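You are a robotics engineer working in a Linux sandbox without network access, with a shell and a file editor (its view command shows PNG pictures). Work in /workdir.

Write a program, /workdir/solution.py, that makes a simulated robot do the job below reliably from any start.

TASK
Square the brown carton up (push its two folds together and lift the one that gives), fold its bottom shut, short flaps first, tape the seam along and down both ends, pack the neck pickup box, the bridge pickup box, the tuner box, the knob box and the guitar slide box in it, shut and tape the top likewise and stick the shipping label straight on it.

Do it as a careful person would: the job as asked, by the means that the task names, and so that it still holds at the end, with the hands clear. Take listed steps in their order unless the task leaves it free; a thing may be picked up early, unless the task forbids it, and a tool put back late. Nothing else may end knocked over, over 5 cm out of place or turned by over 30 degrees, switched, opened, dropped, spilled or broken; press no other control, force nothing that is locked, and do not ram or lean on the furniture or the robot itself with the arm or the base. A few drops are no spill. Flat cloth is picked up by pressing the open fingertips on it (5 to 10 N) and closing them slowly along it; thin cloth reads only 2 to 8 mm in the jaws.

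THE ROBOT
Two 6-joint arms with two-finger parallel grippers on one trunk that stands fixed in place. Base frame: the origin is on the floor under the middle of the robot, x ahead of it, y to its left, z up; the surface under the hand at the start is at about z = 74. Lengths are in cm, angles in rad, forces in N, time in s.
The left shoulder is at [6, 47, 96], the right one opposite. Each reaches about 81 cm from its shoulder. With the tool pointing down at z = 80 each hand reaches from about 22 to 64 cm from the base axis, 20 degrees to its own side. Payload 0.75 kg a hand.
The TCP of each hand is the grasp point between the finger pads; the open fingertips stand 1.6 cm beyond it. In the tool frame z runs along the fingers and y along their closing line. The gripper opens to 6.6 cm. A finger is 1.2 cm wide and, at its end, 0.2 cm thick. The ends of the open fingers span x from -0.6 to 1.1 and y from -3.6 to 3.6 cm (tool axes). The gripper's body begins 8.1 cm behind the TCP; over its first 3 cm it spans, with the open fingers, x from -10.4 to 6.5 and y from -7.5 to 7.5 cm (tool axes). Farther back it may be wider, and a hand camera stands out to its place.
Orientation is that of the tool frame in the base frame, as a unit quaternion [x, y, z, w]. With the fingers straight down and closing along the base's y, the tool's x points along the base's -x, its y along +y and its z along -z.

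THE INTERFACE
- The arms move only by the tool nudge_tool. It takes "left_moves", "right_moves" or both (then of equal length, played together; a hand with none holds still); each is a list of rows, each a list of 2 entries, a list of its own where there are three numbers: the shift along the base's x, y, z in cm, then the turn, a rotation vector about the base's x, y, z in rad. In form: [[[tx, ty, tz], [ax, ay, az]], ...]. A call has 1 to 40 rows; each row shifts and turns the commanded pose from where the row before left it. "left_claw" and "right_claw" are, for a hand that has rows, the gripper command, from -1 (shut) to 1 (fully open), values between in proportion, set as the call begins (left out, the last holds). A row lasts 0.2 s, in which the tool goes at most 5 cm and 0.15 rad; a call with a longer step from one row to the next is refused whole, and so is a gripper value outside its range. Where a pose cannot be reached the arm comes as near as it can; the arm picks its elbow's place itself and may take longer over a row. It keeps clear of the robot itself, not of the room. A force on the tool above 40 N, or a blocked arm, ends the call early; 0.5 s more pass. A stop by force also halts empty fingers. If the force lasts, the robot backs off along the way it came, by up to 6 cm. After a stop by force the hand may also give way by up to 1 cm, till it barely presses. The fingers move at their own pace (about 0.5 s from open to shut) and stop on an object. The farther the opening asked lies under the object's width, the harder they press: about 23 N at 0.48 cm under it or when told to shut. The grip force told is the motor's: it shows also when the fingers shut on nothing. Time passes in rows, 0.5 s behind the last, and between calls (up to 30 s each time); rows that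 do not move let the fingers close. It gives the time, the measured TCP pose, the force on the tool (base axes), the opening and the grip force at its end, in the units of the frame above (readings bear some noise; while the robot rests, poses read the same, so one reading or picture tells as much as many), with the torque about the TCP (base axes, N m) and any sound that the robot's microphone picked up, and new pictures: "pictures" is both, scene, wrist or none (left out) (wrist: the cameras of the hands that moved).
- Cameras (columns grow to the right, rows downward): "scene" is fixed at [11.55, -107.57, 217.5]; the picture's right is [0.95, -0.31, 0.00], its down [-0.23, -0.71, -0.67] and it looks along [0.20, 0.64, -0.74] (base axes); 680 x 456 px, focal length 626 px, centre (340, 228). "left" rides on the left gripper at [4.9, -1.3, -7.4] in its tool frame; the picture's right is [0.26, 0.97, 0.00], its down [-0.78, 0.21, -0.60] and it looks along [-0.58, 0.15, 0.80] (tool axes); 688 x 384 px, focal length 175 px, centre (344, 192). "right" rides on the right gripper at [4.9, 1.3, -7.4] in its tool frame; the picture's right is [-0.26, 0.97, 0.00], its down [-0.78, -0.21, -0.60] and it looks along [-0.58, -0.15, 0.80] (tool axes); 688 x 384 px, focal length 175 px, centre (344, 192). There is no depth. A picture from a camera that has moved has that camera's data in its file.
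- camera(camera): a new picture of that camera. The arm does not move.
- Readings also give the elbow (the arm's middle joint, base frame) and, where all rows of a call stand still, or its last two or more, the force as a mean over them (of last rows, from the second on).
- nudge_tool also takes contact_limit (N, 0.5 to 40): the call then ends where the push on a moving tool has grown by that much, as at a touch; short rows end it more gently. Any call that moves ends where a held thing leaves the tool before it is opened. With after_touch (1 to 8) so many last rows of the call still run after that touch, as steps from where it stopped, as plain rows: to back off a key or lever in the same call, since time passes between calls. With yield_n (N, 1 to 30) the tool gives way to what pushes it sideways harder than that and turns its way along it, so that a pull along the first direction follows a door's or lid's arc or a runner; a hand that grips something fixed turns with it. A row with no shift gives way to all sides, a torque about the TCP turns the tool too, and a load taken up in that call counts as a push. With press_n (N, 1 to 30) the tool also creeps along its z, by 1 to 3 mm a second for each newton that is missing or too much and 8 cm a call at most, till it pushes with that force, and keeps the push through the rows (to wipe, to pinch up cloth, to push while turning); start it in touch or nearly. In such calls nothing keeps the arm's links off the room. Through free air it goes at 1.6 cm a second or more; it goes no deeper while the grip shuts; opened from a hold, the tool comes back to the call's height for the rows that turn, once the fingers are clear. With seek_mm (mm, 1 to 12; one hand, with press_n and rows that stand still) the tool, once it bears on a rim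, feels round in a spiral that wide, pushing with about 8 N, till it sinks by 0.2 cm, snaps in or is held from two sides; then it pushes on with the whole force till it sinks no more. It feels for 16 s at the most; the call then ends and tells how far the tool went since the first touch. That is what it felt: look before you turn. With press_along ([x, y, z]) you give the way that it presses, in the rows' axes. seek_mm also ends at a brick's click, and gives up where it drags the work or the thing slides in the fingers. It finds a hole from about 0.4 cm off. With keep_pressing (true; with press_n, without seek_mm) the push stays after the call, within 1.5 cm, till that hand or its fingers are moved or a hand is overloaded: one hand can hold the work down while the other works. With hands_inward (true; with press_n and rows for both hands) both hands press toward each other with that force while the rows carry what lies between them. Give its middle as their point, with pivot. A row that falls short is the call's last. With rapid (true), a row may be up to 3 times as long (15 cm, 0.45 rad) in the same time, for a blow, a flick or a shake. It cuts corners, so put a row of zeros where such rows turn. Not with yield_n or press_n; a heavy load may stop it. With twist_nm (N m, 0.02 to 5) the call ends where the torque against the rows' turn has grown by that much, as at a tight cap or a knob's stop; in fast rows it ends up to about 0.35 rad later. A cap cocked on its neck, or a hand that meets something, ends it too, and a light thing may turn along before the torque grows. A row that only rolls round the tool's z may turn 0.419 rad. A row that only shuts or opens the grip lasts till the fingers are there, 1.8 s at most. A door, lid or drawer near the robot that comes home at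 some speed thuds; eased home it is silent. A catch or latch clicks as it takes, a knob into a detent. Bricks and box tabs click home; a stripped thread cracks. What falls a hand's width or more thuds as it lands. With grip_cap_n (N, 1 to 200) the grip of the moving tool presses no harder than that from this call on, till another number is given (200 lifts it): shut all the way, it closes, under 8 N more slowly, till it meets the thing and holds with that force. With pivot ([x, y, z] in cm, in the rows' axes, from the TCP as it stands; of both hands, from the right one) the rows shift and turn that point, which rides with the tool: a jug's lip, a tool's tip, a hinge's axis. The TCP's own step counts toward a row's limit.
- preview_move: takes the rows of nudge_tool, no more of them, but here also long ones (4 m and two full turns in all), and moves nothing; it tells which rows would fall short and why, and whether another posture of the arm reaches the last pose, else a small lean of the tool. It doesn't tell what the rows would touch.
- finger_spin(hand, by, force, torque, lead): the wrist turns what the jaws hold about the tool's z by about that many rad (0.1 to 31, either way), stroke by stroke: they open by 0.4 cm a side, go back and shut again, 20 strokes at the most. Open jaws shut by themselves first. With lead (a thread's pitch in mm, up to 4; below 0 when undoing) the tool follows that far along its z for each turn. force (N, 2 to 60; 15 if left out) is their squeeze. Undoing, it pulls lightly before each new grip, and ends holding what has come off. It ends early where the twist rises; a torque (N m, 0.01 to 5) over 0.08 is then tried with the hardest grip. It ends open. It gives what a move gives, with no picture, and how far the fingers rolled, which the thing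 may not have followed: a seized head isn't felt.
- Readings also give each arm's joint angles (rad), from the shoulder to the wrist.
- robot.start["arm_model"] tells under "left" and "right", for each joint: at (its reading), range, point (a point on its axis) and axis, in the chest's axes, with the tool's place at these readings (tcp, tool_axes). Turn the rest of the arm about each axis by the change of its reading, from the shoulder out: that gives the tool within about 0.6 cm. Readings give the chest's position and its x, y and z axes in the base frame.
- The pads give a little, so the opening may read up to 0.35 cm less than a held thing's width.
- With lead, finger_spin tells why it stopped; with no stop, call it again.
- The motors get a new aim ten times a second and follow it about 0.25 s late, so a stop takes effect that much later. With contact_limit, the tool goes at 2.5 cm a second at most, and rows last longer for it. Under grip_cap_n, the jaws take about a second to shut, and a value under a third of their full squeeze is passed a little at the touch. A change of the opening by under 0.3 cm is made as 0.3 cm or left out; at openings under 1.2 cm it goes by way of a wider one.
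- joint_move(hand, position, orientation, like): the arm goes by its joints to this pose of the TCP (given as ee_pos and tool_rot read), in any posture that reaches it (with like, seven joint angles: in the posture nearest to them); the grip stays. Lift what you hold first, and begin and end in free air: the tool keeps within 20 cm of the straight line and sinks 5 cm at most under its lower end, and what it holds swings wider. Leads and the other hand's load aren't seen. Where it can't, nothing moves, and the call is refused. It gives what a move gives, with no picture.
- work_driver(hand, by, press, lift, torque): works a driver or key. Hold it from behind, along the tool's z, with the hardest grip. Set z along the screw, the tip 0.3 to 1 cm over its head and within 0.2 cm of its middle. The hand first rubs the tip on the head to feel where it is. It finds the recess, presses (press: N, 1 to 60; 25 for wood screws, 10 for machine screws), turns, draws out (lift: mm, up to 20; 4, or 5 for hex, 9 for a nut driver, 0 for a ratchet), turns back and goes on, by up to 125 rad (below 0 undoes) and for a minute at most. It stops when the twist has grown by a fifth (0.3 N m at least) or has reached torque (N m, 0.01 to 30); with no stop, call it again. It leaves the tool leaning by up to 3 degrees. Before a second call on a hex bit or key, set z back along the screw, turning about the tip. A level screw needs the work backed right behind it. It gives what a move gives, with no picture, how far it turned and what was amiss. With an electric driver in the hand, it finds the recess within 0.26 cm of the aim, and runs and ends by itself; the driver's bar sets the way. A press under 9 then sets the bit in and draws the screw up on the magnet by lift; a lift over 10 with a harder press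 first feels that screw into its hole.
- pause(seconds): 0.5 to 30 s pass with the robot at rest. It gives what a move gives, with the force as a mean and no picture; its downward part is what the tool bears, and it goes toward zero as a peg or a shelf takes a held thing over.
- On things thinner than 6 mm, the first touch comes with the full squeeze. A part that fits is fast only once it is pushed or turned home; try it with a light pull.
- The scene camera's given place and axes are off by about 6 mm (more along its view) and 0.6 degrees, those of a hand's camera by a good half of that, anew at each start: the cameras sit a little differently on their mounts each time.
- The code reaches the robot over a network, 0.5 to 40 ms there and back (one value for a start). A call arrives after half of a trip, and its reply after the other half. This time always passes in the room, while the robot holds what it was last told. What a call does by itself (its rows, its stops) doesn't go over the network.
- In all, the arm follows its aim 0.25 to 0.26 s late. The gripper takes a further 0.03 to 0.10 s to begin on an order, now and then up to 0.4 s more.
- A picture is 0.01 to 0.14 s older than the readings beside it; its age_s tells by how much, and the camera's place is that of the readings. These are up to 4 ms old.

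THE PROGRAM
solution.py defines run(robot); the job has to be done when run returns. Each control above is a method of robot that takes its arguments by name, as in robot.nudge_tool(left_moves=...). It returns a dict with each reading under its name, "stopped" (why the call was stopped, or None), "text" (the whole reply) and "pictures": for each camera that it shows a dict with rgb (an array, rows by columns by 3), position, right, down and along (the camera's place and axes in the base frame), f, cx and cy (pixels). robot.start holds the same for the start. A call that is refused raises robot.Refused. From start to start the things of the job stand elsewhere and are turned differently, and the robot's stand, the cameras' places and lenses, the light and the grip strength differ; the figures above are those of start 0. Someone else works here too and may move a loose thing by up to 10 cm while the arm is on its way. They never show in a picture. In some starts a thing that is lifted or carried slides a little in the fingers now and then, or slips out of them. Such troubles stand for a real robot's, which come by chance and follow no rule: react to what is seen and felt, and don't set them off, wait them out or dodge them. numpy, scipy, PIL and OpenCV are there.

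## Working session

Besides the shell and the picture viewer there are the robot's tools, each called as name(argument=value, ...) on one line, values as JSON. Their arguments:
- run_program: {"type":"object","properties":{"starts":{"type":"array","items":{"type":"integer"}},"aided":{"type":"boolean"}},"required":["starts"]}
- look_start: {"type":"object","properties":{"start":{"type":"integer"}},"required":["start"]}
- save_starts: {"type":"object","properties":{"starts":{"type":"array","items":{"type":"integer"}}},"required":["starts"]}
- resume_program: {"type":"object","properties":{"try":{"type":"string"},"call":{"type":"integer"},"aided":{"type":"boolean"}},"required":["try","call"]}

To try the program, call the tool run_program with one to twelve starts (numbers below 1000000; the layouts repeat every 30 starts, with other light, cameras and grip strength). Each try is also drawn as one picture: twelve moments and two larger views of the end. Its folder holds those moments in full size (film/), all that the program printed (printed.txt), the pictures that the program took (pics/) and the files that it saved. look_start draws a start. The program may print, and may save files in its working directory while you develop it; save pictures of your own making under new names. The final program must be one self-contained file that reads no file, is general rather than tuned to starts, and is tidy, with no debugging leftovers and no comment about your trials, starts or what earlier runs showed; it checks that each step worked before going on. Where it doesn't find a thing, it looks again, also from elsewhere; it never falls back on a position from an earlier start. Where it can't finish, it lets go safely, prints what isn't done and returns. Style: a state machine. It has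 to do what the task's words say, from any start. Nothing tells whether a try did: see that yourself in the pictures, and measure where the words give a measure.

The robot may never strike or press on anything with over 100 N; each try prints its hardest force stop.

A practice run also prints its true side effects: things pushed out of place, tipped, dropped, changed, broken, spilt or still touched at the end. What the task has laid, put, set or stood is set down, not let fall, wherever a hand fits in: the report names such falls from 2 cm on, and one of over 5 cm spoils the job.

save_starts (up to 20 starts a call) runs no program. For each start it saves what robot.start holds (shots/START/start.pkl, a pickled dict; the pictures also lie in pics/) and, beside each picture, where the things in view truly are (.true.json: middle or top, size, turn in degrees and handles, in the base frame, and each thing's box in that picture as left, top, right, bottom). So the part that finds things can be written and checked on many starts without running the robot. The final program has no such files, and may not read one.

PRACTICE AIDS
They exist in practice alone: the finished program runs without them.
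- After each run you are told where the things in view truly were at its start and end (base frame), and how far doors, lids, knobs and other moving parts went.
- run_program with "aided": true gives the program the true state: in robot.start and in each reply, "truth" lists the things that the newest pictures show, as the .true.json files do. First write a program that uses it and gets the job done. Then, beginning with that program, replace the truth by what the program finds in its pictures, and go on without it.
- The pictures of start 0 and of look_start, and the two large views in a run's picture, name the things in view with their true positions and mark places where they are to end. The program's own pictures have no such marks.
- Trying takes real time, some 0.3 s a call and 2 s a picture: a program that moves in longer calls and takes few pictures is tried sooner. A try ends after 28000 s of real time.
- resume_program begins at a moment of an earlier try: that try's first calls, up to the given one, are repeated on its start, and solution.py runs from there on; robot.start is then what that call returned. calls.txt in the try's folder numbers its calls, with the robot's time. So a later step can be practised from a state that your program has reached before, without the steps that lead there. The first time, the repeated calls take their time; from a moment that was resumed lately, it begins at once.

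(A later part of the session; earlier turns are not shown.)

```bash
cd /workdir; cat new/core.py
```

```text
import re
from collections import Counter
from contextlib import suppress
from itertools import product

import numpy as np
import cv2
from scipy.linalg import block_diag
from scipy.ndimage import gaussian_filter1d, maximum_filter1d, minimum_filter1d, uniform_filter1d
from scipy.spatial.transform import Rotation

HANDS = ('left', 'right')
SIDE = {'left': 1, 'right': -1}
UP = np.array([0., 0., 1.])
TABLE = 74.0


# ---------------------------------------------------------------- geometry

def rot(v):
    return cv2.Rodrigues(np.array(v, float))[0]


def rotvec(R):
    return Rotation.from_matrix(R).as_rotvec()


def Rx(deg):
    return rot([np.radians(deg), 0, 0])


def Ry(deg):
    return rot([0, np.radians(deg), 0])


def Rz(deg):
    return rot([0, 0, np.radians(deg)])


def vec(*a):
    return np.array(a, float)


def unit(v):
    return np.asarray(v, float) / np.linalg.norm(v)


def heading(v):
    return np.degrees(np.arctan2(v[1], v[0]))


def wrap(deg, period=360):
    return (deg + period / 2) % period - period / 2


class Pose:
    """A rigid frame: a point p and the axes R."""

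    def __init__(self, p=(0, 0, 0), R=np.eye(3)):
        self.p, self.R = np.array(p, float), np.array(R, float)

    def __matmul__(self, other):
        return Pose(self.p + self.R @ other.p, self.R @ other.R)

    def __call__(self, *x):
        return np.asarray(x[0] if len(x) == 1 else x, float) @ self.R.T + self.p

    def __add__(self, shift):
        return Pose(self.p + shift, self.R)

    def __sub__(self, shift):
        return Pose(self.p - shift, self.R)

    def inv(self):
        return Pose(-self.R.T @ self.p, self.R.T)

    def local(self, x):
        return (np.asarray(x, float) - self.p) @ self.R

    def toward(self, other, t):
        return Pose(self.p + t * (other.p - self.p), rot(t * rotvec(other.R @ self.R.T)) @ self.R)

    def gap(self, other):
        """Distance in cm and angle in rad to another pose."""
        return np.linalg.norm(other.p - self.p), np.linalg.norm(rotvec(other.R @ self.R.T))

    @property
    def yaw(self):
        return heading(self.R[:, 0])


def tool(azimuth, tilt, roll=0):
    """Tool axes: fingers `tilt` degrees off straight down, towards `azimuth`."""
    return Rz(azimuth) @ Ry(-tilt) @ np.diag([-1., 1., -1.]) @ Rz(roll)


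TIP = vec(0.25, 0, 1.6)


def place(point, R, part=TIP):
    """The tool pose that brings `part` (tool frame) to `point`."""
    return Pose(np.asarray(point, float) - R @ np.asarray(part, float), R)


def grid(lo, hi, n):
    return np.stack(np.meshgrid(*map(np.linspace, lo, hi, np.broadcast_to(n, 3))), -1).reshape(-1, 3)


def back_off(pose, by):
    return pose - pose.R[:, 2] * by


def amended(pose, error, pivot=None):
    """The pose shifted (cm) and turned (degrees) about a pivot, by default its fingertips."""
    pivot, R = pose(TIP) if pivot is None else pivot, rot(np.radians(error[3:]))
    return Pose(pivot + error[:3] + R @ (pose.p - pivot), R @ pose.R)


def kinship(a, b):
    """How alike the errors of an arm are in two sets of postures."""
    return np.exp(-((np.atleast_2d(a)[:, None] - b) ** 2).sum(2) / (2 * 1.2 ** 2))


# ---------------------------------------------------------------- the arms

class Failed(Exception):
    """A step did not work."""


class Slipped(Failed):
    """What the fingers were shut on has left them."""


class Arm:
    """Kinematics of one arm, with the errors of its readings and the play that friction leaves in its joints."""
    UPPER, FORE, HAND, BEND = 30.59, 30.0, 19.98, 0.1965
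    LOW = vec(-3.054, -1.815, 0.035, -3.054, -1.83, -3.054)
    HIGH = vec(3.054, 1.2217, 3.106, 3.054, 2.199, 3.054)

    def __init__(self, name):
        self.name = name
        self.shoulder = vec(6, 47 * SIDE[name], 96)
        self.signs = vec(-1, 1, 1, -1, 1, -1) if name == 'left' else np.ones(6)
        self.offsets, self.postures, self.drifts = np.zeros(6), np.zeros((0, 6)), np.zeros((0, 6))
        self.q = self.aim = self.sent = self.side = self.width = self.force = None

    def read(self, reply):
        told = np.delete(reply[self.name + '_joint angles'], 2) * self.signs
        pose = Pose(reply[self.name + '_ee_pos'], Rotation.from_quat(reply[self.name + '_tool_rot']).as_matrix())
        q = self.solve(pose, told)
        self.q = told if q is None else q
        self.width = reply[self.name + '_grip_width']
        self.force = np.array(reply[self.name + '_wrist_force'])

    @property
    def pose(self):
        return self.forward(self.q)

    @property
    def goal(self):
        return self.forward(self.aim)

    def elbow(self, q):
        a = q[1] + self.BEND
        return self.shoulder + self.UPPER * vec(np.sin(a) * np.cos(q[0]), np.sin(a) * np.sin(q[0]), np.cos(a))

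    def nominal(self, q):
        """The tool's pose as the robot reads it at these joint angles."""
        fore = rot([0, 0, q[0]]) @ rot([0, q[1] + q[2], 0])
        R = fore @ rot([0, 0, q[3]]) @ rot([0, q[4], 0]) @ rot([0, 0, q[5]])
        return Pose(self.elbow(q) + self.FORE * fore[:, 2] + self.HAND * R[:, 2], R)

    def solve(self, pose, near=None):
        """Joint angles that read as a pose (the wrist posture closest to `near`), or None."""
        w = pose.p - self.HAND * pose.R[:, 2] - self.shoulder
        c = (w @ w - self.UPPER ** 2 - self.FORE ** 2) / (2 * self.UPPER * self.FORE)
        if abs(c) > 1.1:
            return None
        yaw, e = np.arctan2(w[1], w[0]), np.arccos(np.clip(c, -1, .985))
        a = np.arctan2(np.hypot(w[0], w[1]), w[2]) - np.arctan2(self.FORE * np.sin(e), self.UPPER + self.FORE * np.cos(e))
        M = (rot([0, 0, yaw]) @ rot([0, a + e, 0])).T @ pose.R
        q = vec(yaw, a - self.BEND, e + self.BEND, np.arctan2(M[1, 2], M[0, 2]),
                np.arccos(np.clip(M[2, 2], -1, 1)), np.arctan2(M[2, 1], -M[2, 0]))
        if near is None:
            return q
        flipped = q * [1, 1, 1, 1, -1, 1] + [0, 0, 0, np.pi, 0, np.pi]
        both = [near + wrap(x - near, 2 * np.pi) for x in (q, flipped)]
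        return min(both, key=lambda x: np.abs(x - near).sum())

    def drift(self, q):
        return kinship(q, self.postures)[0] @ self.drifts

    def forward(self, q):
        """Where the tool truly is at these joint angles, as far as the cameras have shown."""
        return amended(self.nominal(q + self.offsets), self.drift(q))

    def joints(self, pose, near=None):
        """Joint angles that truly bring the tool to a pose, or None."""
        q = self.solve(pose, near)
        for _ in range(2):
            if q is not None:
                q = self.solve(amended(pose, -self.drift(q)), q)
        return None if q is None else q - self.offsets

    def jacobian(self, q):
        """Shift (cm) and turn (degrees) of the fingertips per degree of each joint."""
        here, there = self.nominal(q), [self.nominal(q + np.radians(.01) * e) for e in np.eye(6)]
        return 100 * np.array([np.r_[p(TIP) - here(TIP), np.degrees(rotvec(p.R @ here.R.T))] for p in there]).T

    def margin(self, pose, near=None):
        """How far (rad) the nearest joint is from its limit; negative out of reach."""
        q = self.solve(pose, near)
        if q is None:
            return -1.
        return min((q - self.LOW).min(), (self.HIGH - q).min(), q[2] - self.BEND - 0.25)

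    def raised(self, pose, height):
        """The pose with its fingertips lifted to `height`, or as far as the arm reaches."""
        lifts = np.linspace(max(0, height - pose(TIP)[2]), 0, 5)
        return next((pose + UP * z for z in lifts if self.margin(pose + UP * z) > 0), pose)

    def fingers(self):
        """The corners of either finger, in the tool frame."""
        sections = (.7, .7, .35, 1.7), (1.9, 1.4, 4, -3), (2.3, 1.6, 4.5, -6.5)
        return [[(.25 + x * half, side * (self.width / 2 + y), z) for inner, outer, thick, z in sections
                 for half, y in ((inner, -.1), (outer, thick)) for x in (-1, 1)] for side in (-1, 1)]

    def pieces(self):
        """The corners of the convex pieces that make up the arm."""
        pose, elbow, cube = self.pose, self.elbow(self.q), grid((-1, -1, -1), (1, 1, 1), 2)
        links = [(self.shoulder, elbow, 4.5), (elbow, pose(0, 0, -self.HAND), 3), (pose(0, 0, -self.HAND), pose(0, 0, -10), 3)]
        hand = self.fingers() + [grid((-3, -7.7, -11.5), (3, 7.7, -5.5), 2), grid((-11, -3, -14), (7.5, 3, -6.5), 2)]
        return [np.vstack([a + r * cube, b + r * cube]) for a, b, r in links] + [pose(points) for points in hand]

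    def play(self, q):
        """Per joint: the sag under gravity and half the width of the friction band."""
        a = np.sin(q[1] + self.BEND)
        return vec(0, 22 * a - 6, 4, 0, 2, 0) * 1e-3, vec(3, 7 + 9.5 * abs(a), 7, 3, 3, 3) * 1e-3

    def follow(self, poses):
        """The postures that take the tool through the poses."""
        postures = [self.aim]
        for pose in poses:
            q = self.joints(pose, postures[-1])
            if q is None or max((self.LOW - q).max(), (q - self.HIGH).max()) > .15:
                raise Failed('the %s hand cannot reach %s' % (self.name, pose.p.round()))
            postures.append(np.clip(q, self.LOW + .04, self.HIGH - .04))
        return postures[1:]

    def rows(self, postures):
        """Rows that lead the tool through the postures, each joint led past its friction."""
        sag, band = self.play(self.q)
        anchor = self.aim
        side = np.clip((self.sent + sag - anchor) / band, -1, 1)
        last, rows = self.nominal(self.sent), []
        for q in postures:
            moved = np.abs(q - anchor) > 0.002
            side = np.where(moved, np.sign(q - anchor), side)
            anchor = np.where(moved, q, anchor)
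            sag, band = self.play(q)
            self.sent = q - sag + side * band
            aim = self.nominal(self.sent)
            aim = last.toward(aim, 1 / max(1, *np.divide(last.gap(aim), (4.9, .148))))
            rows.append([(aim.p - last.p).tolist(), rotvec(aim.R @ last.R.T).tolist()])
            last = aim
        self.aim, self.side = q, side
        return rows

    def relearn(self, before):
        """After a free move: explain the pose reached by the friction band alone."""
        sag, band = self.play(self.q)
        slid = (self.q - before) * self.side > 0.004
        inside = np.clip((self.sent + sag - self.q) / band, -0.8, 0.8)
        self.sent, self.aim = self.q - sag + band * np.where(slid, self.side, inside), self.q

    def bear(self, along, force):
        """After a press: the command lies beyond the friction band, in the pressing direction."""
        sag, band = self.play(self.q)
        torque = unit(along) @ self.jacobian(self.q)[:3] * np.degrees(.01) * force
        self.side = np.clip(torque / 0.5, -1, 1)
        self.sent, self.aim = self.q - sag + band * self.side, self.q

    def reset(self):
        self.sent, self.aim, self.side = self.q, self.q, np.zeros(6)


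class Body:
    """Both arms, moved by target poses."""
    STILL = [[0, 0, 0], [0, 0, 0]]

    def __init__(self, robot):
        self.robot = robot
        self.arm = {h: Arm(h) for h in HANDS}
        self.left, self.right = self.arm['left'], self.arm['right']
        self.take(robot.start)
        for arm in self.arm.values():
            arm.reset()

    def take(self, reply):
        self.reply = reply
        for arm in self.arm.values():
            arm.read(reply)
        return reply

    def nudge(self, **args):
        """One call of the tool; raises Failed where it was cut short."""
        self.take(self.robot.nudge_tool(**args))
        why = self.reply['stopped'] or 'out of reach' in self.reply['text'] and 'a pose is out of reach'
        if why:
            for h in HANDS:
                if h + '_moves' in args:
                    self.arm[h].reset()
            raise (Slipped if 'left the tool' in why else Failed)(why)

    def move(self, left=None, right=None, step=2.5, turn=0.11, free=True, wait=0, holding=False, **args):
        """Goes through a pose or a list of poses per hand.

        With `free` false the hand may bear on something, and what it falls short is kept as a push.
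        """
        paths = {h: p if isinstance(p, list) else [p] for h, p in zip(HANDS, (left, right)) if p is not None}
        legs = max(map(len, paths.values()))
        paths = {h: [self.arm[h].goal] + p + p[-1:] * (legs - len(p)) for h, p in paths.items()}
        dense = {h: [] for h in paths}
        for i in range(legs):
            gaps = [p[i].gap(p[i + 1]) for p in paths.values()]
            n = int(np.ceil(max(max(d / step, a / turn, 1e-6) for d, a in gaps)))
            for h, p in paths.items():
                dense[h] += [p[i].toward(p[i + 1], (k + 1) / n) for k in range(n)]
        for h in dense:
            dense[h] = self.arm[h].follow(dense[h] + dense[h][-1:] * wait)
        done = 0
        while done < len(dense[h]):
            before = {h: self.arm[h].q for h in dense}
            try:
                self.nudge(**{h + '_moves': self.arm[h].rows(p[done:done + 40]) for h, p in dense.items()}, **args)
                done += 40
            except Slipped as why:
                if holding:
                    raise
                done += int(re.search(r'row (\d+)', str(why)).group(1))
        if free:
            for h in dense:
                self.arm[h].relearn(before[h])

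    def reach(self, left=None, right=None, tolerance=0.2, tries=3, **args):
        """A free move, corrected until the hands are within `tolerance` of their last poses."""
        self.move(left, right, **args)
        ends = {h: p[-1] if isinstance(p, list) else p for h, p in zip(HANDS, (left, right)) if p is not None}
        for _ in range(tries):
            off = {h: p for h, p in ends.items() if np.any(np.array(self.arm[h].pose.gap(p)) > [tolerance, 0.025])}
            if not off:
                break
            self.move(**off, holding=args.get('holding', False))

    def travel(self, height, left=None, right=None, **args):
        """Up to `height` (of the fingertips), across by the joints, and down to the poses."""
        paths = {}
        for h, end in zip(HANDS, (left, right)):
            if end is None:
                continue
            arm = self.arm[h]
            qa, qb = arm.joints(arm.raised(arm.goal, height), arm.q), arm.joints(arm.raised(end, height))
            if qa is None or qb is None:
                raise Failed('the %s hand cannot reach %s' % (h, end.p.round()))
            across = [arm.forward(qa + (qb - qa) * t) for t in np.linspace(0, 1, 7)]
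            paths[h] = [arm.raised(p, height) for p in across] + [end]
        self.move(step=4, turn=0.13, **paths, **args)

    def swing(self, hand, pose, bend, **args):
        """Goes by the joints to a pose, with the wrist bent down (1) or up (-1)."""
        arm = self.arm[hand]
        start, end = arm.aim, arm.joints(pose, vec(0, 0, 0, 0, bend, 0))
        if end is None:
            raise Failed('the %s hand cannot reach %s' % (hand, pose.p.round()))
        if start[4] * end[4] < 0:
            before, after = (np.r_[(start + t * (end - start))[:3], 0, side * .45, end[3] + end[5]] for t, side in ((.5, -bend), (.5, bend)))
            self.sweep(hand, start, before, **args)
            goal = arm.nominal(after)
            self.take(self.robot.joint_move(hand=hand, position=goal.p.tolist(), orientation=Rotation.from_matrix(goal.R).as_quat().tolist(),
                                            like=np.insert(after * arm.signs, 2, 0).tolist()))
            arm.reset()
            start = arm.q
        self.sweep(hand, start, end, **args)

    def sweep(self, hand, start, end, **args):
        shares = np.linspace(0, 1, 2 + int(np.abs(end - start).max() / .35))[1:]
        self.move(**{hand: [self.arm[hand].forward(start + (end - start) * t) for t in shares]}, step=4, turn=.13, **args)

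    def grip(self, wait=4, **claws):
        """Sets the openings (cm; 0 shuts) of the named hands, which stay where they are."""
        args = {k: claws.pop(k) for k in list(claws) if k not in HANDS}
        for h, width in claws.items():
            args[h + '_claw'] = claw(width)
            args[h + '_moves'] = [self.STILL] * wait
        self.nudge(**args)

    def clamp(self, hand, least, most, what):
        """Shuts a hand on a thing that is between so many cm wide."""
        self.grip(**{hand: 0}, wait=6)
        if not least < self.arm[hand].width < most:
            raise Failed('the %s hand did not get the %s' % (hand, what))

    def press(self, hand, force, along=-UP, rows=12, keep=False):
        """Creeps along a direction until the hand pushes with `force`; with `keep` it goes on pushing."""
        extra = {'keep_pressing': True} if keep else {}
        self.nudge(**{hand + '_moves': [self.STILL] * rows}, press_n=force, press_along=list(map(float, along)), **extra)
        self.arm[hand].bear(along, force)

    def rub(self, hand, poses, force, along=-UP, keep=False, **args):
        """Goes through poses while pushing with `force` along a direction."""
        extra = {'keep_pressing': True} if keep else {}
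        self.move(**{hand: poses}, free=False, press_n=force, press_along=list(map(float, along)), **extra, **args)
        self.arm[hand].bear(along, force)

    def feel(self, hand, part=TIP):
        """Touches what lies under a fingertip; gives the height above the table at which it is felt."""
        self.press(hand, 5)
        return self.arm[hand].pose(part)[2] - TABLE


def claw(width):
    return float(np.clip(width / 3.3 - 1, -1, 1))
```

```bash
cd /workdir; cat new/tape.py new/shut.py
```

```text
# ---------------------------------------------------------------- taping

STATION = level_pose(42, -15.5, 36)
ROLLER = vec(14, -5, 0)


def upright_gun(y, z, lean):
    """The gun with its roller over the seam, its handle leaning `lean` degrees towards +y."""
    return place((0, y, z), Rx(-lean) @ np.array([[0, 0, -1], [0, -1, 0], [-1, 0, 0.]]), ROLLER)


class Taping(Carrying):
    def hold_shut(self):
        """Holds both long flaps down with the open left hand."""
        span = lambda z: self.carton.frame @ place((0, 5, z), tool(-90, 38))
        self.swing('left', span(14) + self.carton.frame.R[:, 1] * 10, 1, left_claw=1)
        self.move(left=span(12))
        self.see_carton('scene', 'left')
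        self.reach(left=span(11))
        self.move(left=span(5.3), step=.7, free=False)
        self.press('left', 14, keep=True, rows=6)
        self.see_carton('scene', 'left', flaps=(90, 90, 90, 90), loaded=['left'])

    def sight_roller(self):
        """Finds how the gun lies in the hand and the carton under it."""
        carton, held, pivot = self.carton, self.right.pose @ self.grasp.inv(), self.grasp.p
        gun = lambda f: held @ amended(Pose(), f[:6], pivot)
        shape = lambda f: np.vstack([posed(self.gun.faces, gun(f)), carton.shape(f[6:])])
        spread = np.r_[.5, .3, .4, 2, 4, 2, carton.spread(.6, (0, 0, 2, 2))]
        fit = self.best_fit(shape, [np.r_[np.zeros(6), carton.figures()]], spread, self.look(loaded=HANDS))
        if not fit:
            raise Failed('the tape gun is not to be seen in the hand')
        self.learn(fit)
        carton.adopt(fit.figures[6:])
        self.grasp = gun(fit.figures).inv() @ self.right.pose

    def run_tape(self):
        """Rolls the tape up one end, along the seam and down the other end."""
        at = lambda *where: self.carton.frame @ upright_gun(*where) @ self.grasp
        height = lambda: self.carton.frame.local((self.right.pose @ self.grasp.inv())(ROLLER))[2]
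        go = lambda *steps, **how: self.move(right=[at(*step) for step in steps], holding=True, **how)
        roll = lambda step, along=-UP, **how: self.rub('right', at(*step), 5, along, holding=True, **{'step': .3, **how})
        ahead = self.carton.frame.R[:, 1]
        self.move(right=self.right.goal + UP * 15, holding=True)
        self.swing('right', at(-18, 9, -45), 1, holding=True)
        self.sight_roller()
        self.reach(right=at(-15.5, .3, -52), holding=True)
        self.sight_roller()
        self.reach(right=at(-13.6, .3, -52), holding=True)
        self.press('right', 6, ahead)
        roll((-12.6, 4, -52), ahead)
        go((-13, 6.8, -48), (-11.8, 7.6, -35), (-9.5, 7.4, -15), step=.5, turn=.05)
        self.sight_roller()
        go((-9.3, 7, -15), step=.5)
        self.press('right', 5, rows=8)
        roll((-2.5, 6.4, -15))
        self.make_way()
        roll((3, 6.4, -12))
        roll((8.5, 6.4, 8))
        top = height()
        for y in np.arange(10, 14.1, .6):
            roll((y, height(), 10), step=.2, wait=2)
            if height() < top - .4:
                break
        go((13.2, 6.6, 20), (13.9, 6, 40), (14, 4.8, 58), step=.5, turn=.05)
        go((13.4, 4.3, 58), step=.4)
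        self.press('right', 5, -ahead)
        roll((12.6, -1, 58), -ahead)
        go((15.5, -.5, 54), (16, 11, 35), step=1)
        go((5, 11, 0), (-18, 10, -45))

    def make_way(self):
        """Moves the left hand off the seam, to hold the carton by the far flap."""
        box, span = self.carton.frame, self.left.goal
        hold = lambda: self.carton.frame @ place((4.9, 7.5, 5.3), tool(-140, 54))
        self.move(left=[span + UP * 2, span + box.R @ vec(3, 4, 3), hold() + box.R @ vec(1, 1, 2.5)], left_claw=-1)
        self.sight_roller()
        self.reach(left=hold() + UP * 1.2)
        self.press('left', 14, keep=True)

    def tape_seam(self):
        self.hold_shut()
        self.rest('right')
        self.take_gun((38,), 180, PARK)
        self.run_tape()
        self.move(left=[self.left.goal + UP * 4, self.left.goal + vec(-4, 14, 6)])
        self.swing('right', PARK @ self.grasp + UP * 22, 1, holding=True)
        self.lay_gun(PARK)
        self.see_carton('scene', 'left', flaps=(90, 90, 90, 90), survey=True)


# ---------------------------------------------------------------- folding the flaps

def on_short(hand, angle, r=6., off=.5):
    """A point just outside the short flap on a hand's side when it is folded by `angle`."""
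    s = SIDE[hand]
    return vec(0, s * 11.15, 4.7) + Rx(s * angle) @ vec(0, s * off, r)


def on_long(side, angle, y, r=6., off=.5):
    """A point just outside the near (-1) or far (1) long flap when it is folded by `angle`."""
    return vec(side * 8.15, y, 5.05) + Ry(-side * angle) @ vec(side * off, 0, r)


def from_end(hand, y, z, tilt=42):
    """A hand that points in from its end of the carton, with its fingertips over the seam."""
    return place((0, SIDE[hand] * y, z), tool(-90 * SIDE[hand], tilt))


def prod(hand, angle):
    """A hand on its short flap, which it follows without sliding."""
    point = on_short(hand, angle, np.interp(angle, (60, 110), (5.6, 4.7)), .2)
    return place(point, tool(-90 * SIDE[hand], np.interp(angle, (0, 70), (60, 42))))


def fork(y, z, lean=0., gap=4., x=-6.1):
    """The left hand astride the near long flap, its inner fingertip at (x, y, z) over the short flap."""
    return place((x, y, z), Ry(lean) @ tool(-90, 42), (.25, gap / 2, 1.6))


class Folding(Squaring):
    def fold_shorts(self, deepest):
        """Folds both short flaps in, and leaves the right hand holding its flap down."""
        box = self.see_carton()
        first = min(self.carton.upper[:2]) - 22
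        self.travel(92, **{h: box @ (prod(h, first) + (0, SIDE[h] * 2.5, 4)) for h in HANDS}, left_claw=claw(4), right_claw=claw(4))
        self.move(**{h: box @ prod(h, first) for h in HANDS})
        box = self.see_carton()
        self.move(**{h: [box @ prod(h, a) for a in np.linspace(first, deepest, 10)] for h in HANDS}, step=.8, free=False)
        self.move(left=[box @ from_end('left', 7.5, 9), box @ from_end('left', 14, 9.5)], step=1.5)
        self.move(left=box @ fork(14, 9, 0, 6.6), right=box @ from_end('right', 7.4, 4.1, 46), left_claw=1, right_claw=-1, free=False)

    def fold_longs(self, low):
        """Folds the left short flap down again and both long flaps over the short ones."""
        longs = self.carton.upper[2:]
        box = self.see_carton(flaps=(56, 95, *longs), loaded=['right'])
        forks = lambda *steps: [box @ fork(*step) for step in steps]
        self.reach(left=forks((14, 9, 0, 6.6)))
        self.move(left=forks((7.3, 8.5, 0, 6.6), (7.3, low, 0, 6.6)), step=.9, free=False)
        self.move(left=forks((7.3, low)), step=.7, free=False, left_claw=claw(4))
        self.move(left=forks((7.3, low, 15, 3), (7.3, low, 28, 3)), turn=.06, free=False, left_claw=claw(3))
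        self.move(left=forks((7.6, 4.2, 38, 1.4, -6.3), (8.2, 4.9, 50, 1.4, -6.3)), turn=.05, step=.6, free=False, left_claw=claw(1.4))
        self.grip(left=0)
        self.press('left', 12, keep=True, rows=5)
        self.move(right=[box @ from_end('right', 7, 8), box @ from_end('right', 12, 16)], step=1.5)
        box = self.see_carton('scene', 'right', flaps=(90, 86, 50, longs[1]))

        def far(angle, off=.5, r=7., out=0):
            return box @ place(on_long(1, angle, -min(1.5, angle / 20) - 5.8 * out, r, off), tool(75 + 15 * out, 46 + 3 * out))
        self.move(right=[far(0, 4.5) + shift for shift in ((-3, -9, 5), (0, -5, 3), (0, -2, -1))])
        self.move(right=[far(a) for a in (0, 15, 30, 45, 57)], step=.6, free=False)
        leaning = self.left.pose
        self.move(left=place(leaning(TIP) + UP * .5, rot(box.R[:, 1] * np.radians(-30)) @ leaning.R), turn=.06, free=False)
        box = self.see_carton(flaps=(88, 87, 20, 52), loaded=HANDS)
        self.move(right=[far(a, r=5.5, out=1) for a in (58, 76, 92)], step=.7, free=False)
        self.press('right', 11, keep=True, rows=6)
        out = back_off(self.left.goal, 3)
        self.move(left=[out, out + box.R[:, 1] * 5], step=.8, left_claw=claw(3))
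        box = self.see_carton(flaps=(90, 90, 18, 90), loaded=['right'])
        near = lambda angle, off=.5, r=6.8: box @ place(on_long(-1, angle, 3, r, off), tool(-90, 44))
        self.move(left=[near(0, 2.5) + box.R[:, 1] * 12, near(0, 2.5)], left_claw=-1)
        self.move(left=[near(a) for a in (10, 25, 45)] + [near(a, r=6.5) for a in (60, 78, 96)], step=.6, free=False)
        self.press('left', 6, rows=5)
        self.move(left=[near(70), near(40), near(40) + vec(0, 12, 3)], right=[far(70, out=1), far(40, out=1), far(40, out=1) + vec(0, -7, 3)])
        self.see_carton(flaps=(88, 88, 49, 49), survey=True)

    def splay(self):
        """Bends all four upper flaps outward, so that they stay out of the way."""
        box = self.carton.frame
        short = lambda h, a, up=0: box @ place(on_short(h, a, 6, -.6) + (-1.5, 0, up), tool(0, 5))
        for h in HANDS:
            self.swing(h, short(h, 0, 6) + box.R[:, 1] * SIDE[h] * 3, 1, **{h + '_claw': -1})
        box = self.see_carton()
        self.reach(**{h: [short(h, 14, 5), short(h, 14)] for h in HANDS})
        self.move(**{h: [short(h, a) for a in (0, -20, -40, -60, -85)] for h in HANDS}, step=.8, free=False)
        self.move(**{h: [short(h, -50, 1), short(h, -20, 5)] for h in HANDS}, step=1.5)
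        box = self.see_carton(flaps=(-35, -35, 0, 0))
        ways = {'left': (-1, tool(-90, 42)), 'right': (1, tool(75, 46))}
        long = lambda h, a, up=0: box @ place(on_long(ways[h][0], a, -.8 * (h == 'right') * (a < -10), 6.3, -.6) + UP * up, ways[h][1])
        self.reach(**{h: [long(h, 12, 6), long(h, 12)] for h in HANDS})
        self.move(**{h: [long(h, a) for a in (0, -20, -40, -60, -80, -100 - 8 * (h == 'right'))] for h in HANDS}, step=.8, free=False)
        self.move(**{h: [long(h, -60, 1), long(h, -40, 7)] for h in HANDS}, step=1.5)
        self.see_carton(flaps=(-35, -35, -45, -45), survey=True)
        self.rest()

    def gather(self):
        """Brings the splayed long flaps back nearly upright."""
        box = self.see_carton()

        def under(x, y, z):
            far = place((x + np.interp(x, (9, 15), (.8, 0)), y, z), tool(np.interp(x, (9, 15), (78, 66)), 44))
            return {'left': box @ place((-x, max(y, -7), z), tool(-90, 30)), 'right': box @ far}
        both = lambda *steps: {h: [under(*step)[h] for step in steps] for h in HANDS}
        self.travel(92, **under(17, -12, 12.5), left_claw=-1, right_claw=-1)
        self.move(**both((17, -12, 8.3)))
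        self.move(**both((15, -8.5, 8.3), (11.5, -7, 10), (8.2, -6, 11)), step=.8, free=False)
        self.move(**both((13, -6.5, 11), (13, -6.5, 15)), step=1.5)
        self.travel(95, **{h: box @ from_end(h, 19, 16) for h in HANDS})
        self.carton.upper[2:] = -15


# ---------------------------------------------------------------- carrying the carton

def clasp(hand, out=0., z=3.3, lean=16):
    """A hand whose pads' ends bear on an end wall, in the carton's frame."""
    return place((0, SIDE[hand] * (LONG / 2 + out), z), tool(-90 * SIDE[hand], 90 - lean))


class Carrying(Folding):
    SQUEEZE = 1.8

    def close_in(self, pair, left_width):
        """Clasps the carton; `pair(frame, out)` gives the poses of the hands that far off its end walls."""
        for h, pose in pair(self.carton.frame, 2.5).items():
            self.swing(h, pose + UP * 7, -SIDE[h], **{h + '_claw': claw(left_width if h == 'left' else 6.6)})
        self.move(**pair(self.carton.frame, 2.5))
        box = self.see_carton()
        self.reach(**pair(box, 1.5))
        self.move(**pair(box, -self.SQUEEZE), step=.6, free=False)
        return box

    def open_out(self):
        box = self.carton.frame
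        self.move(**{h: self.arm[h].goal + box.R[:, 1] * SIDE[h] * 3.8 + UP * .5 for h in HANDS}, step=.6)
        box = self.see_carton()
        self.move(**{h: box @ clasp(h, 4, 15) for h in HANDS})

    def shift(self, to):
        """Carries the carton to another place."""
        lift, rest = (2.5, 0) if self.carton.on_skirt else (1.2, .8)
        both = lambda *frames: {h: [f @ clasp(h, -self.SQUEEZE) for f in frames] for h in HANDS}
        start = self.close_in(lambda frame, out: {h: frame @ clasp(h, out) for h in HANDS}, 6.6)
        end = to + UP * (start.p[2] - TABLE)
        self.move(**both(start + UP * lift), step=.6, free=False)
        self.move(**both(*[start.toward(end, t) + UP * lift for t in np.linspace(0, 1, 6)]), step=1, turn=.06, free=False)
        self.move(**both(end + UP * rest), step=.5, free=False)
        self.carton.frame = end
        self.open_out()

    def flip(self, to):
        """Turns the carton over about its length and sets it down on its taped bottom."""
        def pair(frame, out=-self.SQUEEZE, angle=0):
            turn = Ry(180 - angle)
            left = clasp('left', out, 0, np.interp(angle, (0, 180), (9, 14))) + turn @ vec(0, 0, 3)
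            right = Pose(R=turn) @ clasp('right', out, 1.3, np.interp(angle, (0, 90, 180), (-16, -6, 16)))
            return {'left': frame @ left, 'right': frame @ right}
        both = lambda *steps: {h: [pair(frame, angle=angle)[h] for frame, angle in steps] for h in HANDS}
        start, end = self.close_in(lambda frame, out: pair(frame + UP * .4, out), 0), to + UP * (ON_BOTTOM - .6)
        a, b = (frame + UP * (TABLE + 18 - frame.p[2]) for frame in (start, end))
        self.move(**both((a, 0)), step=.8, free=False)
        self.move(**both(*[(a.toward(b, t), 0) for t in np.linspace(0, 1, 6)]), step=1.2, turn=.06, free=False)
        self.move(**both(*[(b, angle) for angle in np.linspace(0, 180, 13)]), turn=.07, free=False)
        self.move(**both((end + UP * 2.5, 180)), step=1, free=False)
        self.move(**both((end, 180)), step=.4, free=False)
        self.carton = Carton(to + UP * ON_BOTTOM, (0, 0, 0, 0), (90, 90, 90, 90))
        self.open_out()
```

```bash
cd /workdir; cat new/see.py
```

```text
# ---------------------------------------------------------------- seeing

CAMERAS = HANDS + ('scene',)
NONE, CARD, ORANGE, YELLOW, RED, BLUE, GREEN, BLACK, WHITE = range(9)
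# Per colour: the hue and its tolerance (degrees in the plane of log R/G and log B/G), and the least saturation.
TINTS = np.array([(0, 1, 9), (-58, 20, .19), (-62, 22, .3), (-80, 16, .3), (-6, 26, .28), (139, 35, .17),
                  (-148, 35, .19), (0, 1, 9), (0, 1, 9)], np.float32)


def likeness(shade, colour):
    """From -1 to 1: how much the log colours look like `colour`; 0 where the dark robot may hide it."""
    r, b, light = shade[..., 0] - shade[..., 1], shade[..., 2] - shade[..., 1], shade.mean(-1)
    hue, width, least = np.moveaxis(TINTS[colour], -1, 0)
    saturation, off = np.hypot(r, b), np.abs(wrap(np.degrees(np.arctan2(b, r)) - hue))
    grey = np.clip((.26 - saturation) / .1, 0, 1) * np.clip((r + .16) / .07, 0, 1)
    dark = np.clip((-.62 - light) / .25, 0, 1) * grey
    like = np.clip(np.minimum((saturation / least - 1) * 3, (1 - off / width) * 4), -1, 1)
    like = np.where(like < 0, like * (1 - dark), like)
    like = np.where(colour == BLACK, 2 * np.clip((-.25 - light) / .35, 0, 1) * grey - 1, like)
    return np.where(colour == WHITE, 2 * np.clip((light + .5) / .3, 0, 1) * grey - 1, like)


class View:
    """A picture in log colours, with its camera's frame; `error` is how far that frame lies from the told one."""

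    def __init__(self, picture, camera, arms):
        self.camera, self.arm, self.error = camera, arms.get(camera), np.zeros(6)
        self.told = Pose(picture['position'], np.array([picture[k] for k in ('right', 'down', 'along')]).T)
        self.f, self.centre = picture['f'], vec(picture['cx'], picture['cy']) - .5
        self.shade = np.log(cv2.GaussianBlur(picture['rgb'].astype(np.float32), (0, 0), .6) + 8)
        self.open = np.ones(self.shade.shape[:2], np.float32)
        self.pivot, self.posture = vec(45, 0, TABLE), np.zeros(6)
        if self.arm:
            hand = self.arm.nominal(self.arm.q)
            self.pivot, self.posture = hand(TIP), self.arm.q
            for finger in self.arm.fingers():
                self.hide(hand(finger))

    def frame(self, error=None):
        return amended(self.told, self.error if error is None else error, self.pivot)

    def project(self, points, error=None):
        x = self.frame(error).local(points)
        return self.centre + self.f * x[..., :2] / np.maximum(x[..., 2:], .3)

    def hide(self, corners):
        """Leaves out of account what lies in line with a convex piece."""
        corners = corners[self.frame().local(corners)[:, 2] > 0]
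        if len(corners) > 2:
            cv2.fillConvexPoly(self.open, cv2.convexHull(self.project(corners).clip(-5e3, 5e3).astype(np.int32)), 0)

    def rays(self, pixels):
        return np.concatenate([(pixels - self.centre) / self.f, np.ones_like(pixels[..., :1])], -1) @ self.frame().R.T

    def sample(self, image, pixels):
        return cv2.remap(image, (pixels if pixels.ndim == 3 else pixels[None]).astype(np.float32), None, cv2.INTER_LINEAR)

    def at(self, points):
        """The log colours seen at those of the points that are in the picture."""
        pixels = self.project(points)
        return self.sample(self.shade, pixels)[0][self.sample(self.open, pixels)[0] > .99]

    def table_tint(self):
        shades = self.at(grid((33, -40, TABLE), (66, 58, TABLE), (30, 60, 1)))
        light = shades.mean(1)
        white = np.median(shades[light >= np.percentile(light, 65)], 0)
        return white - white.mean()

    def balance(self, tint):
        """Makes the table's white zero."""
        self.shade -= tint + np.percentile(self.shade[::6, ::6].mean(2), 93)


# A shape is an array of flat faces. A face is four rows: its middle, two half axes, and (colour, roundness, 0).

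def face(middle, a, b, colour, round_=0):
    return np.array([[middle, a, b, (colour, round_, 0)]], float)


def block(middle, size, colour):
    half = np.diag(size) / 2
    return np.vstack([face(middle + s * half[i], half[i - 1], half[i - 2], colour) for i in range(3) for s in (-1, 1)])


def drum(x, y, radius, low, high, colour, sides=16):
    """An upright cylinder."""
    out = [vec(np.cos(a), np.sin(a), 0) * radius for a in np.arange(sides) * 2 * np.pi / sides]
    wall = [face(vec(x, y, (low + high) / 2) + (a + b) / 2, (a - b) / 2, UP * (high - low) / 2, colour)
            for a, b in zip(out, out[1:] + out[:1])]
    return np.vstack(wall + [face((x, y, z), (radius, 0, 0), (0, radius, 0), colour, 1) for z in (low, high)])


def posed(faces, pose):
    faces = faces.copy()
    faces[:, :3] = faces[:, :3] @ pose.R.T
    faces[:, 0] += pose.p
    return faces


def first_hits(faces, eye, rays, size=1.):
    """Per ray: the depth and the index of the first face that it meets (inf and -1 where there is none)."""
    duals = np.linalg.inv(np.stack([faces[:, 1], faces[:, 2], np.cross(faces[:, 1], faces[:, 2])], -1))
    start, way = np.einsum('fij,fj->if', duals, eye - faces[:, 0]), (duals @ rays.T).T.transpose(1, 0, 2)
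    depth = -start[2] / np.where(np.abs(way[2]) < 1e-9, 1e-9, way[2])
    a, b = np.abs(start[0] + depth * way[0]), np.abs(start[1] + depth * way[1])
    depth = np.where((np.where(faces[:, 3, 1] > 0, np.hypot(a, b), np.maximum(a, b)) < size) & (depth > 0), depth, np.inf)
    return depth.min(1), np.where(np.isfinite(depth.min(1)), depth.argmin(1), -1)


class Outline:
    """Points on those edges of a shape that show in a view, each with its normal and the colours beside it."""

    def __init__(self, faces, view):
        eye, spots = view.frame(), []
        spacing = np.clip(np.linalg.norm(faces[:, 0] - eye.p, axis=1).min() * 4 / view.f, .3, 1.2)
        for i, (_, a, b, (_, round_, _)) in enumerate(faces):
            n, m = (int(2 * np.linalg.norm(v) / spacing) + 1 for v in (a, b))
            if round_:
                t = np.arange(3 * n) * 2 * np.pi / (3 * n)
                spots.append(np.c_[t * 0 + i, np.cos(t), np.sin(t), -np.sin(t), np.cos(t)])
                continue
            for side in (-1, 1):
                s, t = (np.arange(n) + .5) * 2 / n - 1, (np.arange(m) + .5) * 2 / m - 1
                spots += [np.outer(s, (0, 1, 0, 0, 0)) + (i, 0, side, 1, 0), np.outer(t, (0, 0, 1, 0, 0)) + (i, side, 0, 0, 1)]
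        self.spots = np.vstack(spots)
        points = self.points(faces)
        pixels, depth = view.project(points), eye.local(points)[:, 2]
        keep = np.flatnonzero((depth > 2.5) & (np.abs(pixels - view.centre) < view.centre + 25).all(1))
        keep = keep[first_hits(faces, eye.p, view.rays(pixels[keep]), .99)[0] > depth[keep] - .35]
        self.spots, points, pixels, depth = self.spots[keep], points[keep], pixels[keep], depth[keep]
        owner = faces[self.spots[:, 0].astype(int)]
        run = view.project(points + .01 * (owner[:, 1] * self.spots[:, 3:4] + owner[:, 2] * self.spots[:, 4:5])) - pixels
        normals = run[:, ::-1] * (1, -1) / (np.linalg.norm(run, axis=1, keepdims=True) + 1e-9)
        beside = np.maximum(1.5, .22 * view.f / depth)[:, None] * normals
        (near, one), (far, other) = (first_hits(faces, eye.p, view.rays(pixels + s * beside)) for s in (-1, 1))
        facing = np.cross(faces[:, 1], faces[:, 2])
        facing /= np.linalg.norm(facing, axis=1, keepdims=True)
        colours = np.where(np.c_[one, other] < 0, NONE, faces[np.c_[one, other], 3, 0]).astype(int)
        step = np.abs(np.minimum(near, 1e4) - np.minimum(far, 1e4)) > 2
        shows = (one != other) & ((colours[:, 0] != colours[:, 1]) | step | (np.abs((facing[one] * facing[other]).sum(1)) < .87))
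        keep = np.flatnonzero(shows)
        keep = keep[np.unique(np.c_[pixels // 4, np.abs(normals[:, 0]) > .7][keep], axis=0, return_index=True)[1]]
        self.spots, self.pixels, self.normals, self.colours = self.spots[keep], pixels[keep], normals[keep], colours[keep]
        self.noise = np.hypot(.6, .1 * view.f / depth[keep])
        edges = np.c_[self.spots[:, 0], np.round(self.spots[:, 3:]), np.trunc(self.spots[:, 1:3])]
        _, edge, points_on = np.unique(edges, axis=0, return_inverse=True, return_counts=True)
        self.share = np.minimum(.5, 3 / points_on[edge.ravel()])

    def points(self, faces):
        owner = faces[self.spots[:, 0].astype(int)]
        return owner[:, 0] + owner[:, 1] * self.spots[:, 1:2] + owner[:, 2] * self.spots[:, 2:3]

    def evidence(self, view, reach):
        """Per point and per pixel of shift along its normal: how well the picture shows that edge, and if it can."""
        if not len(self.pixels):
            return np.zeros((2, 0, 2 * reach + 1), np.float32)
        line = self.pixels[:, None] + self.normals[:, None] * np.arange(-reach - 5, reach + 6)[:, None]
        aside = self.normals[:, None, ::-1] * (1.5, -1.5)
        shade = sum(view.sample(view.shade, line + s * aside) for s in (-1, 0, 1)) / 3
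        slope = np.linalg.norm(shade[:, 6:-4] - shade[:, 4:-6], axis=2)
        edge = slope ** 2 / (slope ** 2 + .01) * (slope / (maximum_filter1d(slope, 7, 1) + 1e-6)) ** 2
        sides = []
        for colour in self.colours.T:
            like = uniform_filter1d(likeness(shade, colour[:, None]), 3, 1) * (colour[:, None] != NONE)
            sides.append((like[:, 2:-8], like[:, 8:-2]))
        (a, b), (c, d) = sides
        contrast = (a - b + d - c) / 2 / (self.colours != NONE).sum(1, keepdims=True)
        score = np.where(self.colours[:, :1] == self.colours[:, 1:], .7 * edge * np.maximum(0, np.minimum(a, b)),
                         np.maximum(contrast, -.2) * (.4 + .6 * edge))
        clear = minimum_filter1d(view.sample(view.open, line), 7, 1)[:, 5:-5] > .99
        return np.array([np.where(clear, score, .15), clear], np.float32)


def support(faces, views, reach=1):
    """The summed evidence for a shape where it is, and the number of its edge points in sight."""
    found = [Outline(faces, view).evidence(view, reach) for view in views]
    return sum((e[0] * e[1]).max(1).sum() for e in found), sum(e[1, :, reach].sum() for e in found)


class Fit:
    """The most likely figures of `shape(figures)` near a guess, fitted along with the errors of the views."""

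    def __init__(self, shape, guess, spread, views, errors, rounds=3):
        self.shape, self.views, self.n = shape, views, len(guess)
        mean, self.slack = errors.predict(views)
        self.free = np.flatnonzero(spread)
        self.prior, self.spread = np.r_[guess, mean], np.asarray(spread, float)[self.free]
        self.scale = block_diag(np.diag(self.spread), np.linalg.cholesky(self.slack))
        self.z, self.rng = np.zeros(len(self.scale)), np.random.default_rng(0)
        self.information, self.pull = np.zeros((len(self.z),) * 2), np.zeros(len(self.z))
        for width in (1, .35, .15)[3 - rounds:] + (0, 0):
            slopes = self.linearise()
            if len(slopes) < 5:
                break
            if width:
                self.search(slopes @ self.scale, width)
            else:
                self.refine(slopes)
        self.apply()
        evidence, self.count = support(shape(self.figures), views)
        self.quality = evidence / (self.count + 8)
        self.merit = .4 * (evidence - .3 * self.count) - self.z @ self.z / 2
        self.doubt = np.zeros(self.n)
        doubts = self.scale @ np.linalg.solve(self.scale.T @ self.information @ self.scale + np.eye(len(self.z)), self.scale.T)
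        self.doubt[self.free] = np.sqrt(np.diag(doubts))[:len(self.free)]

    def apply(self):
        x = self.prior.copy()
        x[np.r_[self.free, self.n:len(x)].astype(int)] += self.scale @ self.z
        self.figures = x[:self.n]
        for view, error in zip(self.views, x[self.n:].reshape(-1, 6)):
            view.error = error

    def linearise(self):
        """Per edge point and unknown: the pixels by which the point moves along its normal."""
        self.apply()
        faces = self.shape(self.figures)
        others = [self.shape(self.figures + .01 * (np.arange(self.n) == k)) for k in self.free]
        self.outlines, by_figures, by_errors = [Outline(faces, view) for view in self.views], [], []
        for view, outline in zip(self.views, self.outlines):
            points = outline.points(faces)
            moved = [view.project(outline.points(other)) for other in others]
            moved += [view.project(points, view.error + .01 * e) for e in np.eye(6)]
            slopes = ((np.array(moved) - outline.pixels) * outline.normals).sum(2).T / .01
            by_figures.append(slopes[:, :-6])
            by_errors.append(slopes[:, -6:])
        return np.hstack([np.vstack(by_figures), block_diag(*by_errors)])

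    def evidence(self, reach):
        return np.hstack([outline.evidence(view, reach) for view, outline in zip(self.views, self.outlines)])

    def search(self, slopes, width):
        """Draws ever closer samples round the best ones, in the directions that show most."""
        strength, ways = np.linalg.eigh(slopes.T @ slopes)
        ways = ways[:, -max(1, min(14, (strength * width ** 2 > 40).sum())):]
        slopes, n = (slopes @ ways).astype(np.float32), ways.shape[1]
        at, mean, scatter = self.z @ ways, np.zeros(n), np.eye(n) * width ** 2
        reach = int(np.clip(2.5 * width * np.percentile(np.linalg.norm(slopes, axis=1), 80), 5, 70))
        table = np.pad(self.evidence(reach)[0], ((0, 0), (1, 1)))
        starts = np.arange(len(table)) * table.shape[1]
        for _ in range(5 + n // 2):
            blur = np.median(np.sqrt(((slopes @ scatter) * slopes).sum(1))) / 3
            soft = gaussian_filter1d(maximum_filter1d(table, 1 + 2 * int(blur / 2), 1), max(blur / 2, .5), 1).ravel()
            tries = self.rng.multivariate_normal(mean, scatter, 150 + 40 * n, method='cholesky')
            shifts = np.clip(tries.astype(np.float32) @ slopes.T + reach + 1.5, 0, 2 * reach + 2)
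            merit = .4 * soft[starts + shifts.astype(int)].sum(1) - ((at + tries) ** 2).sum(1) / 2
            best = tries[np.argsort(-merit)[:len(tries) // 9]]
            scatter = .3 * scatter + .7 * (best - mean).T @ (best - mean) / len(best) + 1e-8 * np.eye(n)
            mean = best.mean(0)
        self.z = self.z + ways @ mean

    def refine(self, slopes):
        """A step of least squares towards the nearest edges in the pictures."""
        score, clear = self.evidence(5)
        rows, k = np.arange(len(score)), (score * (1 - np.linspace(-1, 1, 11) ** 2 / 2))[:, 1:-1].argmax(1) + 1
        a, peak, b = (score[rows, k + i] for i in (-1, 0, 1))
        shift = k - 5 + np.clip((a - b) / 2 / np.minimum(a - 2 * peak + b, -1e-3), -.5, .5)
        noise = np.concatenate([outline.noise for outline in self.outlines])
        share = np.concatenate([outline.share for outline in self.outlines])
        trust, scaled, step = np.clip((peak - .3) / .4, 0, 1) * clear[rows, k] * share / noise ** 2, slopes @ self.scale, 0 * self.z
        for _ in range(3):
            weight = trust / (1 + ((shift - scaled @ step) / (1.5 * noise)) ** 2)
            step = np.linalg.solve(scaled.T * weight @ scaled + np.eye(len(step)), scaled.T * weight @ shift - self.z)
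        self.information, self.pull = slopes.T * weight @ slopes, slopes.T * weight @ (shift + scaled @ self.z)
        self.z = self.z + step

    def lesson(self):
        """What the fit tells of the views' errors alone: the information and its pull from their prior."""
        n = len(self.free)
        own = self.information[:n, :n] + np.diag(self.spread ** -2)
        carry = self.information[n:, :n] @ np.linalg.inv(own)
        return self.information[n:, n:] - carry @ self.information[:n, n:], self.pull[n:] - carry @ self.pull[:n]


class Errors:
    """What the sightings have shown of the errors of arms and cameras: a Gaussian process over the postures."""
    JOINTS, DRIFT = vec(.75, .3, .3, 1.8, 1.1, 1.9), vec(.4, .35, .3, .6, .6, .6)
    MOUNT = {'scene': vec(.45, .45, .8, .45, .45, .45), 'left': vec(.2, .2, .3, .3, .3, .3), 'right': vec(.2, .2, .3, .3, .3, .3)}
    NOISE = vec(.08, .08, .08, .15, .15, .15)

    def __init__(self, arms):
        self.arms, self.weights, self.known = arms, np.zeros(0), np.zeros((0, 0))
        self.sites = np.zeros(0, int), np.zeros((0, 6)), np.zeros((0, 36))

    def site(self, view):
        """The view's camera and posture, and how its error follows from the fixed errors of joints and mount."""
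        k, R, lever = CAMERAS.index(view.camera), view.told.R, view.pivot - view.told.p
        basis = np.zeros((6, 3, 12))
        basis[:, k, 6:] = np.block([[R, np.cross(np.radians(R.T), lever).T], [0 * R, R]]) * self.MOUNT[view.camera]
        if view.arm:
            basis[:, k, :6] = view.arm.jacobian(view.posture) * self.JOINTS
        return np.array([k]), view.posture[None], basis.reshape(6, 36)

    def kernel(self, a, b):
        alike = (a[0][:, None] == b[0]) * (b[0] < 2) * kinship(a[1], b[1])
        return a[2] @ b[2].T + np.kron(alike, np.diag(self.DRIFT ** 2))

    def predict(self, views):
        """The mean and the covariance of the views' errors."""
        sites = [np.concatenate(part) for part in zip(*[view.site for view in views])]
        link = self.kernel(self.sites, sites)
        noise = np.concatenate([self.NOISE * view.unrest for view in views])
        return link.T @ self.weights, self.kernel(sites, sites) - link.T @ self.known @ link + np.diag(noise ** 2)

    def learn(self, views, information, pull):
        sites = [np.concatenate(part) for part in zip(*[view.site for view in views])]
        n, damping = len(pull), np.linalg.inv(np.eye(len(pull)) + information @ self.predict(views)[1])
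        gain = np.vstack([-self.known @ self.kernel(self.sites, sites), np.eye(n)])
        self.weights = np.pad(self.weights, (0, n)) + gain @ damping @ pull
        self.known = np.pad(self.known, (0, n)) + gain @ (damping @ information) @ gain.T
        self.sites = cameras, postures, basis = [np.concatenate(part) for part in zip(self.sites, sites)]
        for k, arm in enumerate(self.arms.values()):
            arm.offsets = np.radians(self.JOINTS * (basis.T @ self.weights)[12 * k:12 * k + 6])
            arm.postures, arm.drifts = postures[cameras == k], self.weights.reshape(-1, 6)[cameras == k] * self.DRIFT ** 2


def likely_places(views, colour, patches, height, area, yaws, count=3):
    """The best few (x, y, yaw) for a level pattern, found by laying it over a map of the area in each view.

    The pattern is made of rectangles (x, y, length, width, weight), the later ones over the earlier.
    """
    cell, patches = .5, np.array(patches, float)
    cells = np.stack(np.meshgrid(*[np.arange(lo - 8, hi + 8, cell) for lo, hi in zip(*area)], [height], indexing='ij'), -1)[:, :, 0]
    n = int(np.hypot(*(np.abs(patches[:, :2]) + patches[:, 2:4] / 2).max(0)) / cell) + 1
    offsets, stencils = np.stack(np.mgrid[-n:n + 1, -n:n + 1], -1) * cell, []
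    for yaw in yaws:
        within = (np.abs((offsets @ Rz(yaw)[:2, :2])[:, :, None] - patches[:, :2]) < patches[:, 2:4] / 2).all(3)
        owner = (within * np.arange(1, len(patches) + 1)).max(2)
        stencils.append(sum(weight * (owner == i + 1) / (owner == i + 1).sum() for i, weight in enumerate(patches[:, 4])))
    scores, sight = 0, .3
    for view in views:
        pixels = view.project(cells)
        seen = view.sample(view.open, pixels) * (view.frame().local(cells)[..., 2] > 1)
        like = (seen * (likeness(view.sample(view.shade, pixels), colour) + 1) / 2).astype(np.float32)
        like = cv2.morphologyEx(like, cv2.MORPH_CLOSE, np.ones((3, 3))) if colour == BLACK else np.maximum(0, 2 * like - 1)
        like += (1 - seen) * cv2.blur(like, (n, n)) / (cv2.blur(seen, (n, n)) + .05)
        scores += np.array([cv2.dilate(cv2.filter2D(like, -1, stencil), np.ones((3, 3))) for stencil in stencils])
        sight += cv2.blur(seen, (n, n))
    best, turns, places = cv2.blur(scores.max(0) / sight, (3, 3)), scores.argmax(0), []
    best *= ((cells[..., :2] > area[0]) & (cells[..., :2] < area[1])).all(2)
    while len(places) < count and best.max() > .15:
        at = np.unravel_index(best.argmax(), best.shape)
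        places.append(np.r_[cells[at][:2], yaws[turns[at]]])
        best[np.linalg.norm(cells - cells[at], axis=2) < 4] = -1
    return places


def ringed(length, width, x=0., y=0.):
    """The pattern of a rectangle that stands out from what is round it."""
    return [(x, y, length + 5, width + 5, -1), (x, y, length + 1, width + 1, 0), (x, y, length, width, 1)]


def carton_faces(angle, upper, lower):
    """The carton in its level frame: walls at `angle`, and both ends' flaps (left, right, near, far) so far folded."""
    s, c = np.sin(np.radians(angle)), np.cos(np.radians(angle))
    short, long = vec(s, -c, 0), vec(0, 1, 0)
    walls = [(long * 11.15 + (.15 * c, 0, 0), short, vec(c, s, 0)), (-long * 11.15 - (.15 * c, 0, 0), short, -vec(c, s, 0)),
             (-short * 8.15 - (.15 * c, 0, 0), long, vec(-1, 0, 0)), (short * 8.15 + (.15 * c, 0, 0), long, vec(1, 0, 0))]
    faces = []
    for i, (middle, along, out) in enumerate(walls):
        wall, flap, hinge = (8.27, 7.8, 4.75) if i < 2 else (11.27, 11.1, 5.1)
        faces.append((middle + out * .12, along * wall, UP * hinge, (CARD, 0, 0)))
        for end, fold in ((UP, np.radians(upper[i])), (-UP, np.radians(lower[i]))):
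            run, rise = end * np.cos(fold) - out * np.sin(fold), out * np.cos(fold) + end * np.sin(fold)
            faces.append((middle + end * (hinge - .05) + rise * .12 + run * 4, along * flap, run * 4, (CARD, 0, 0)))
    return np.array(faces, float)
```

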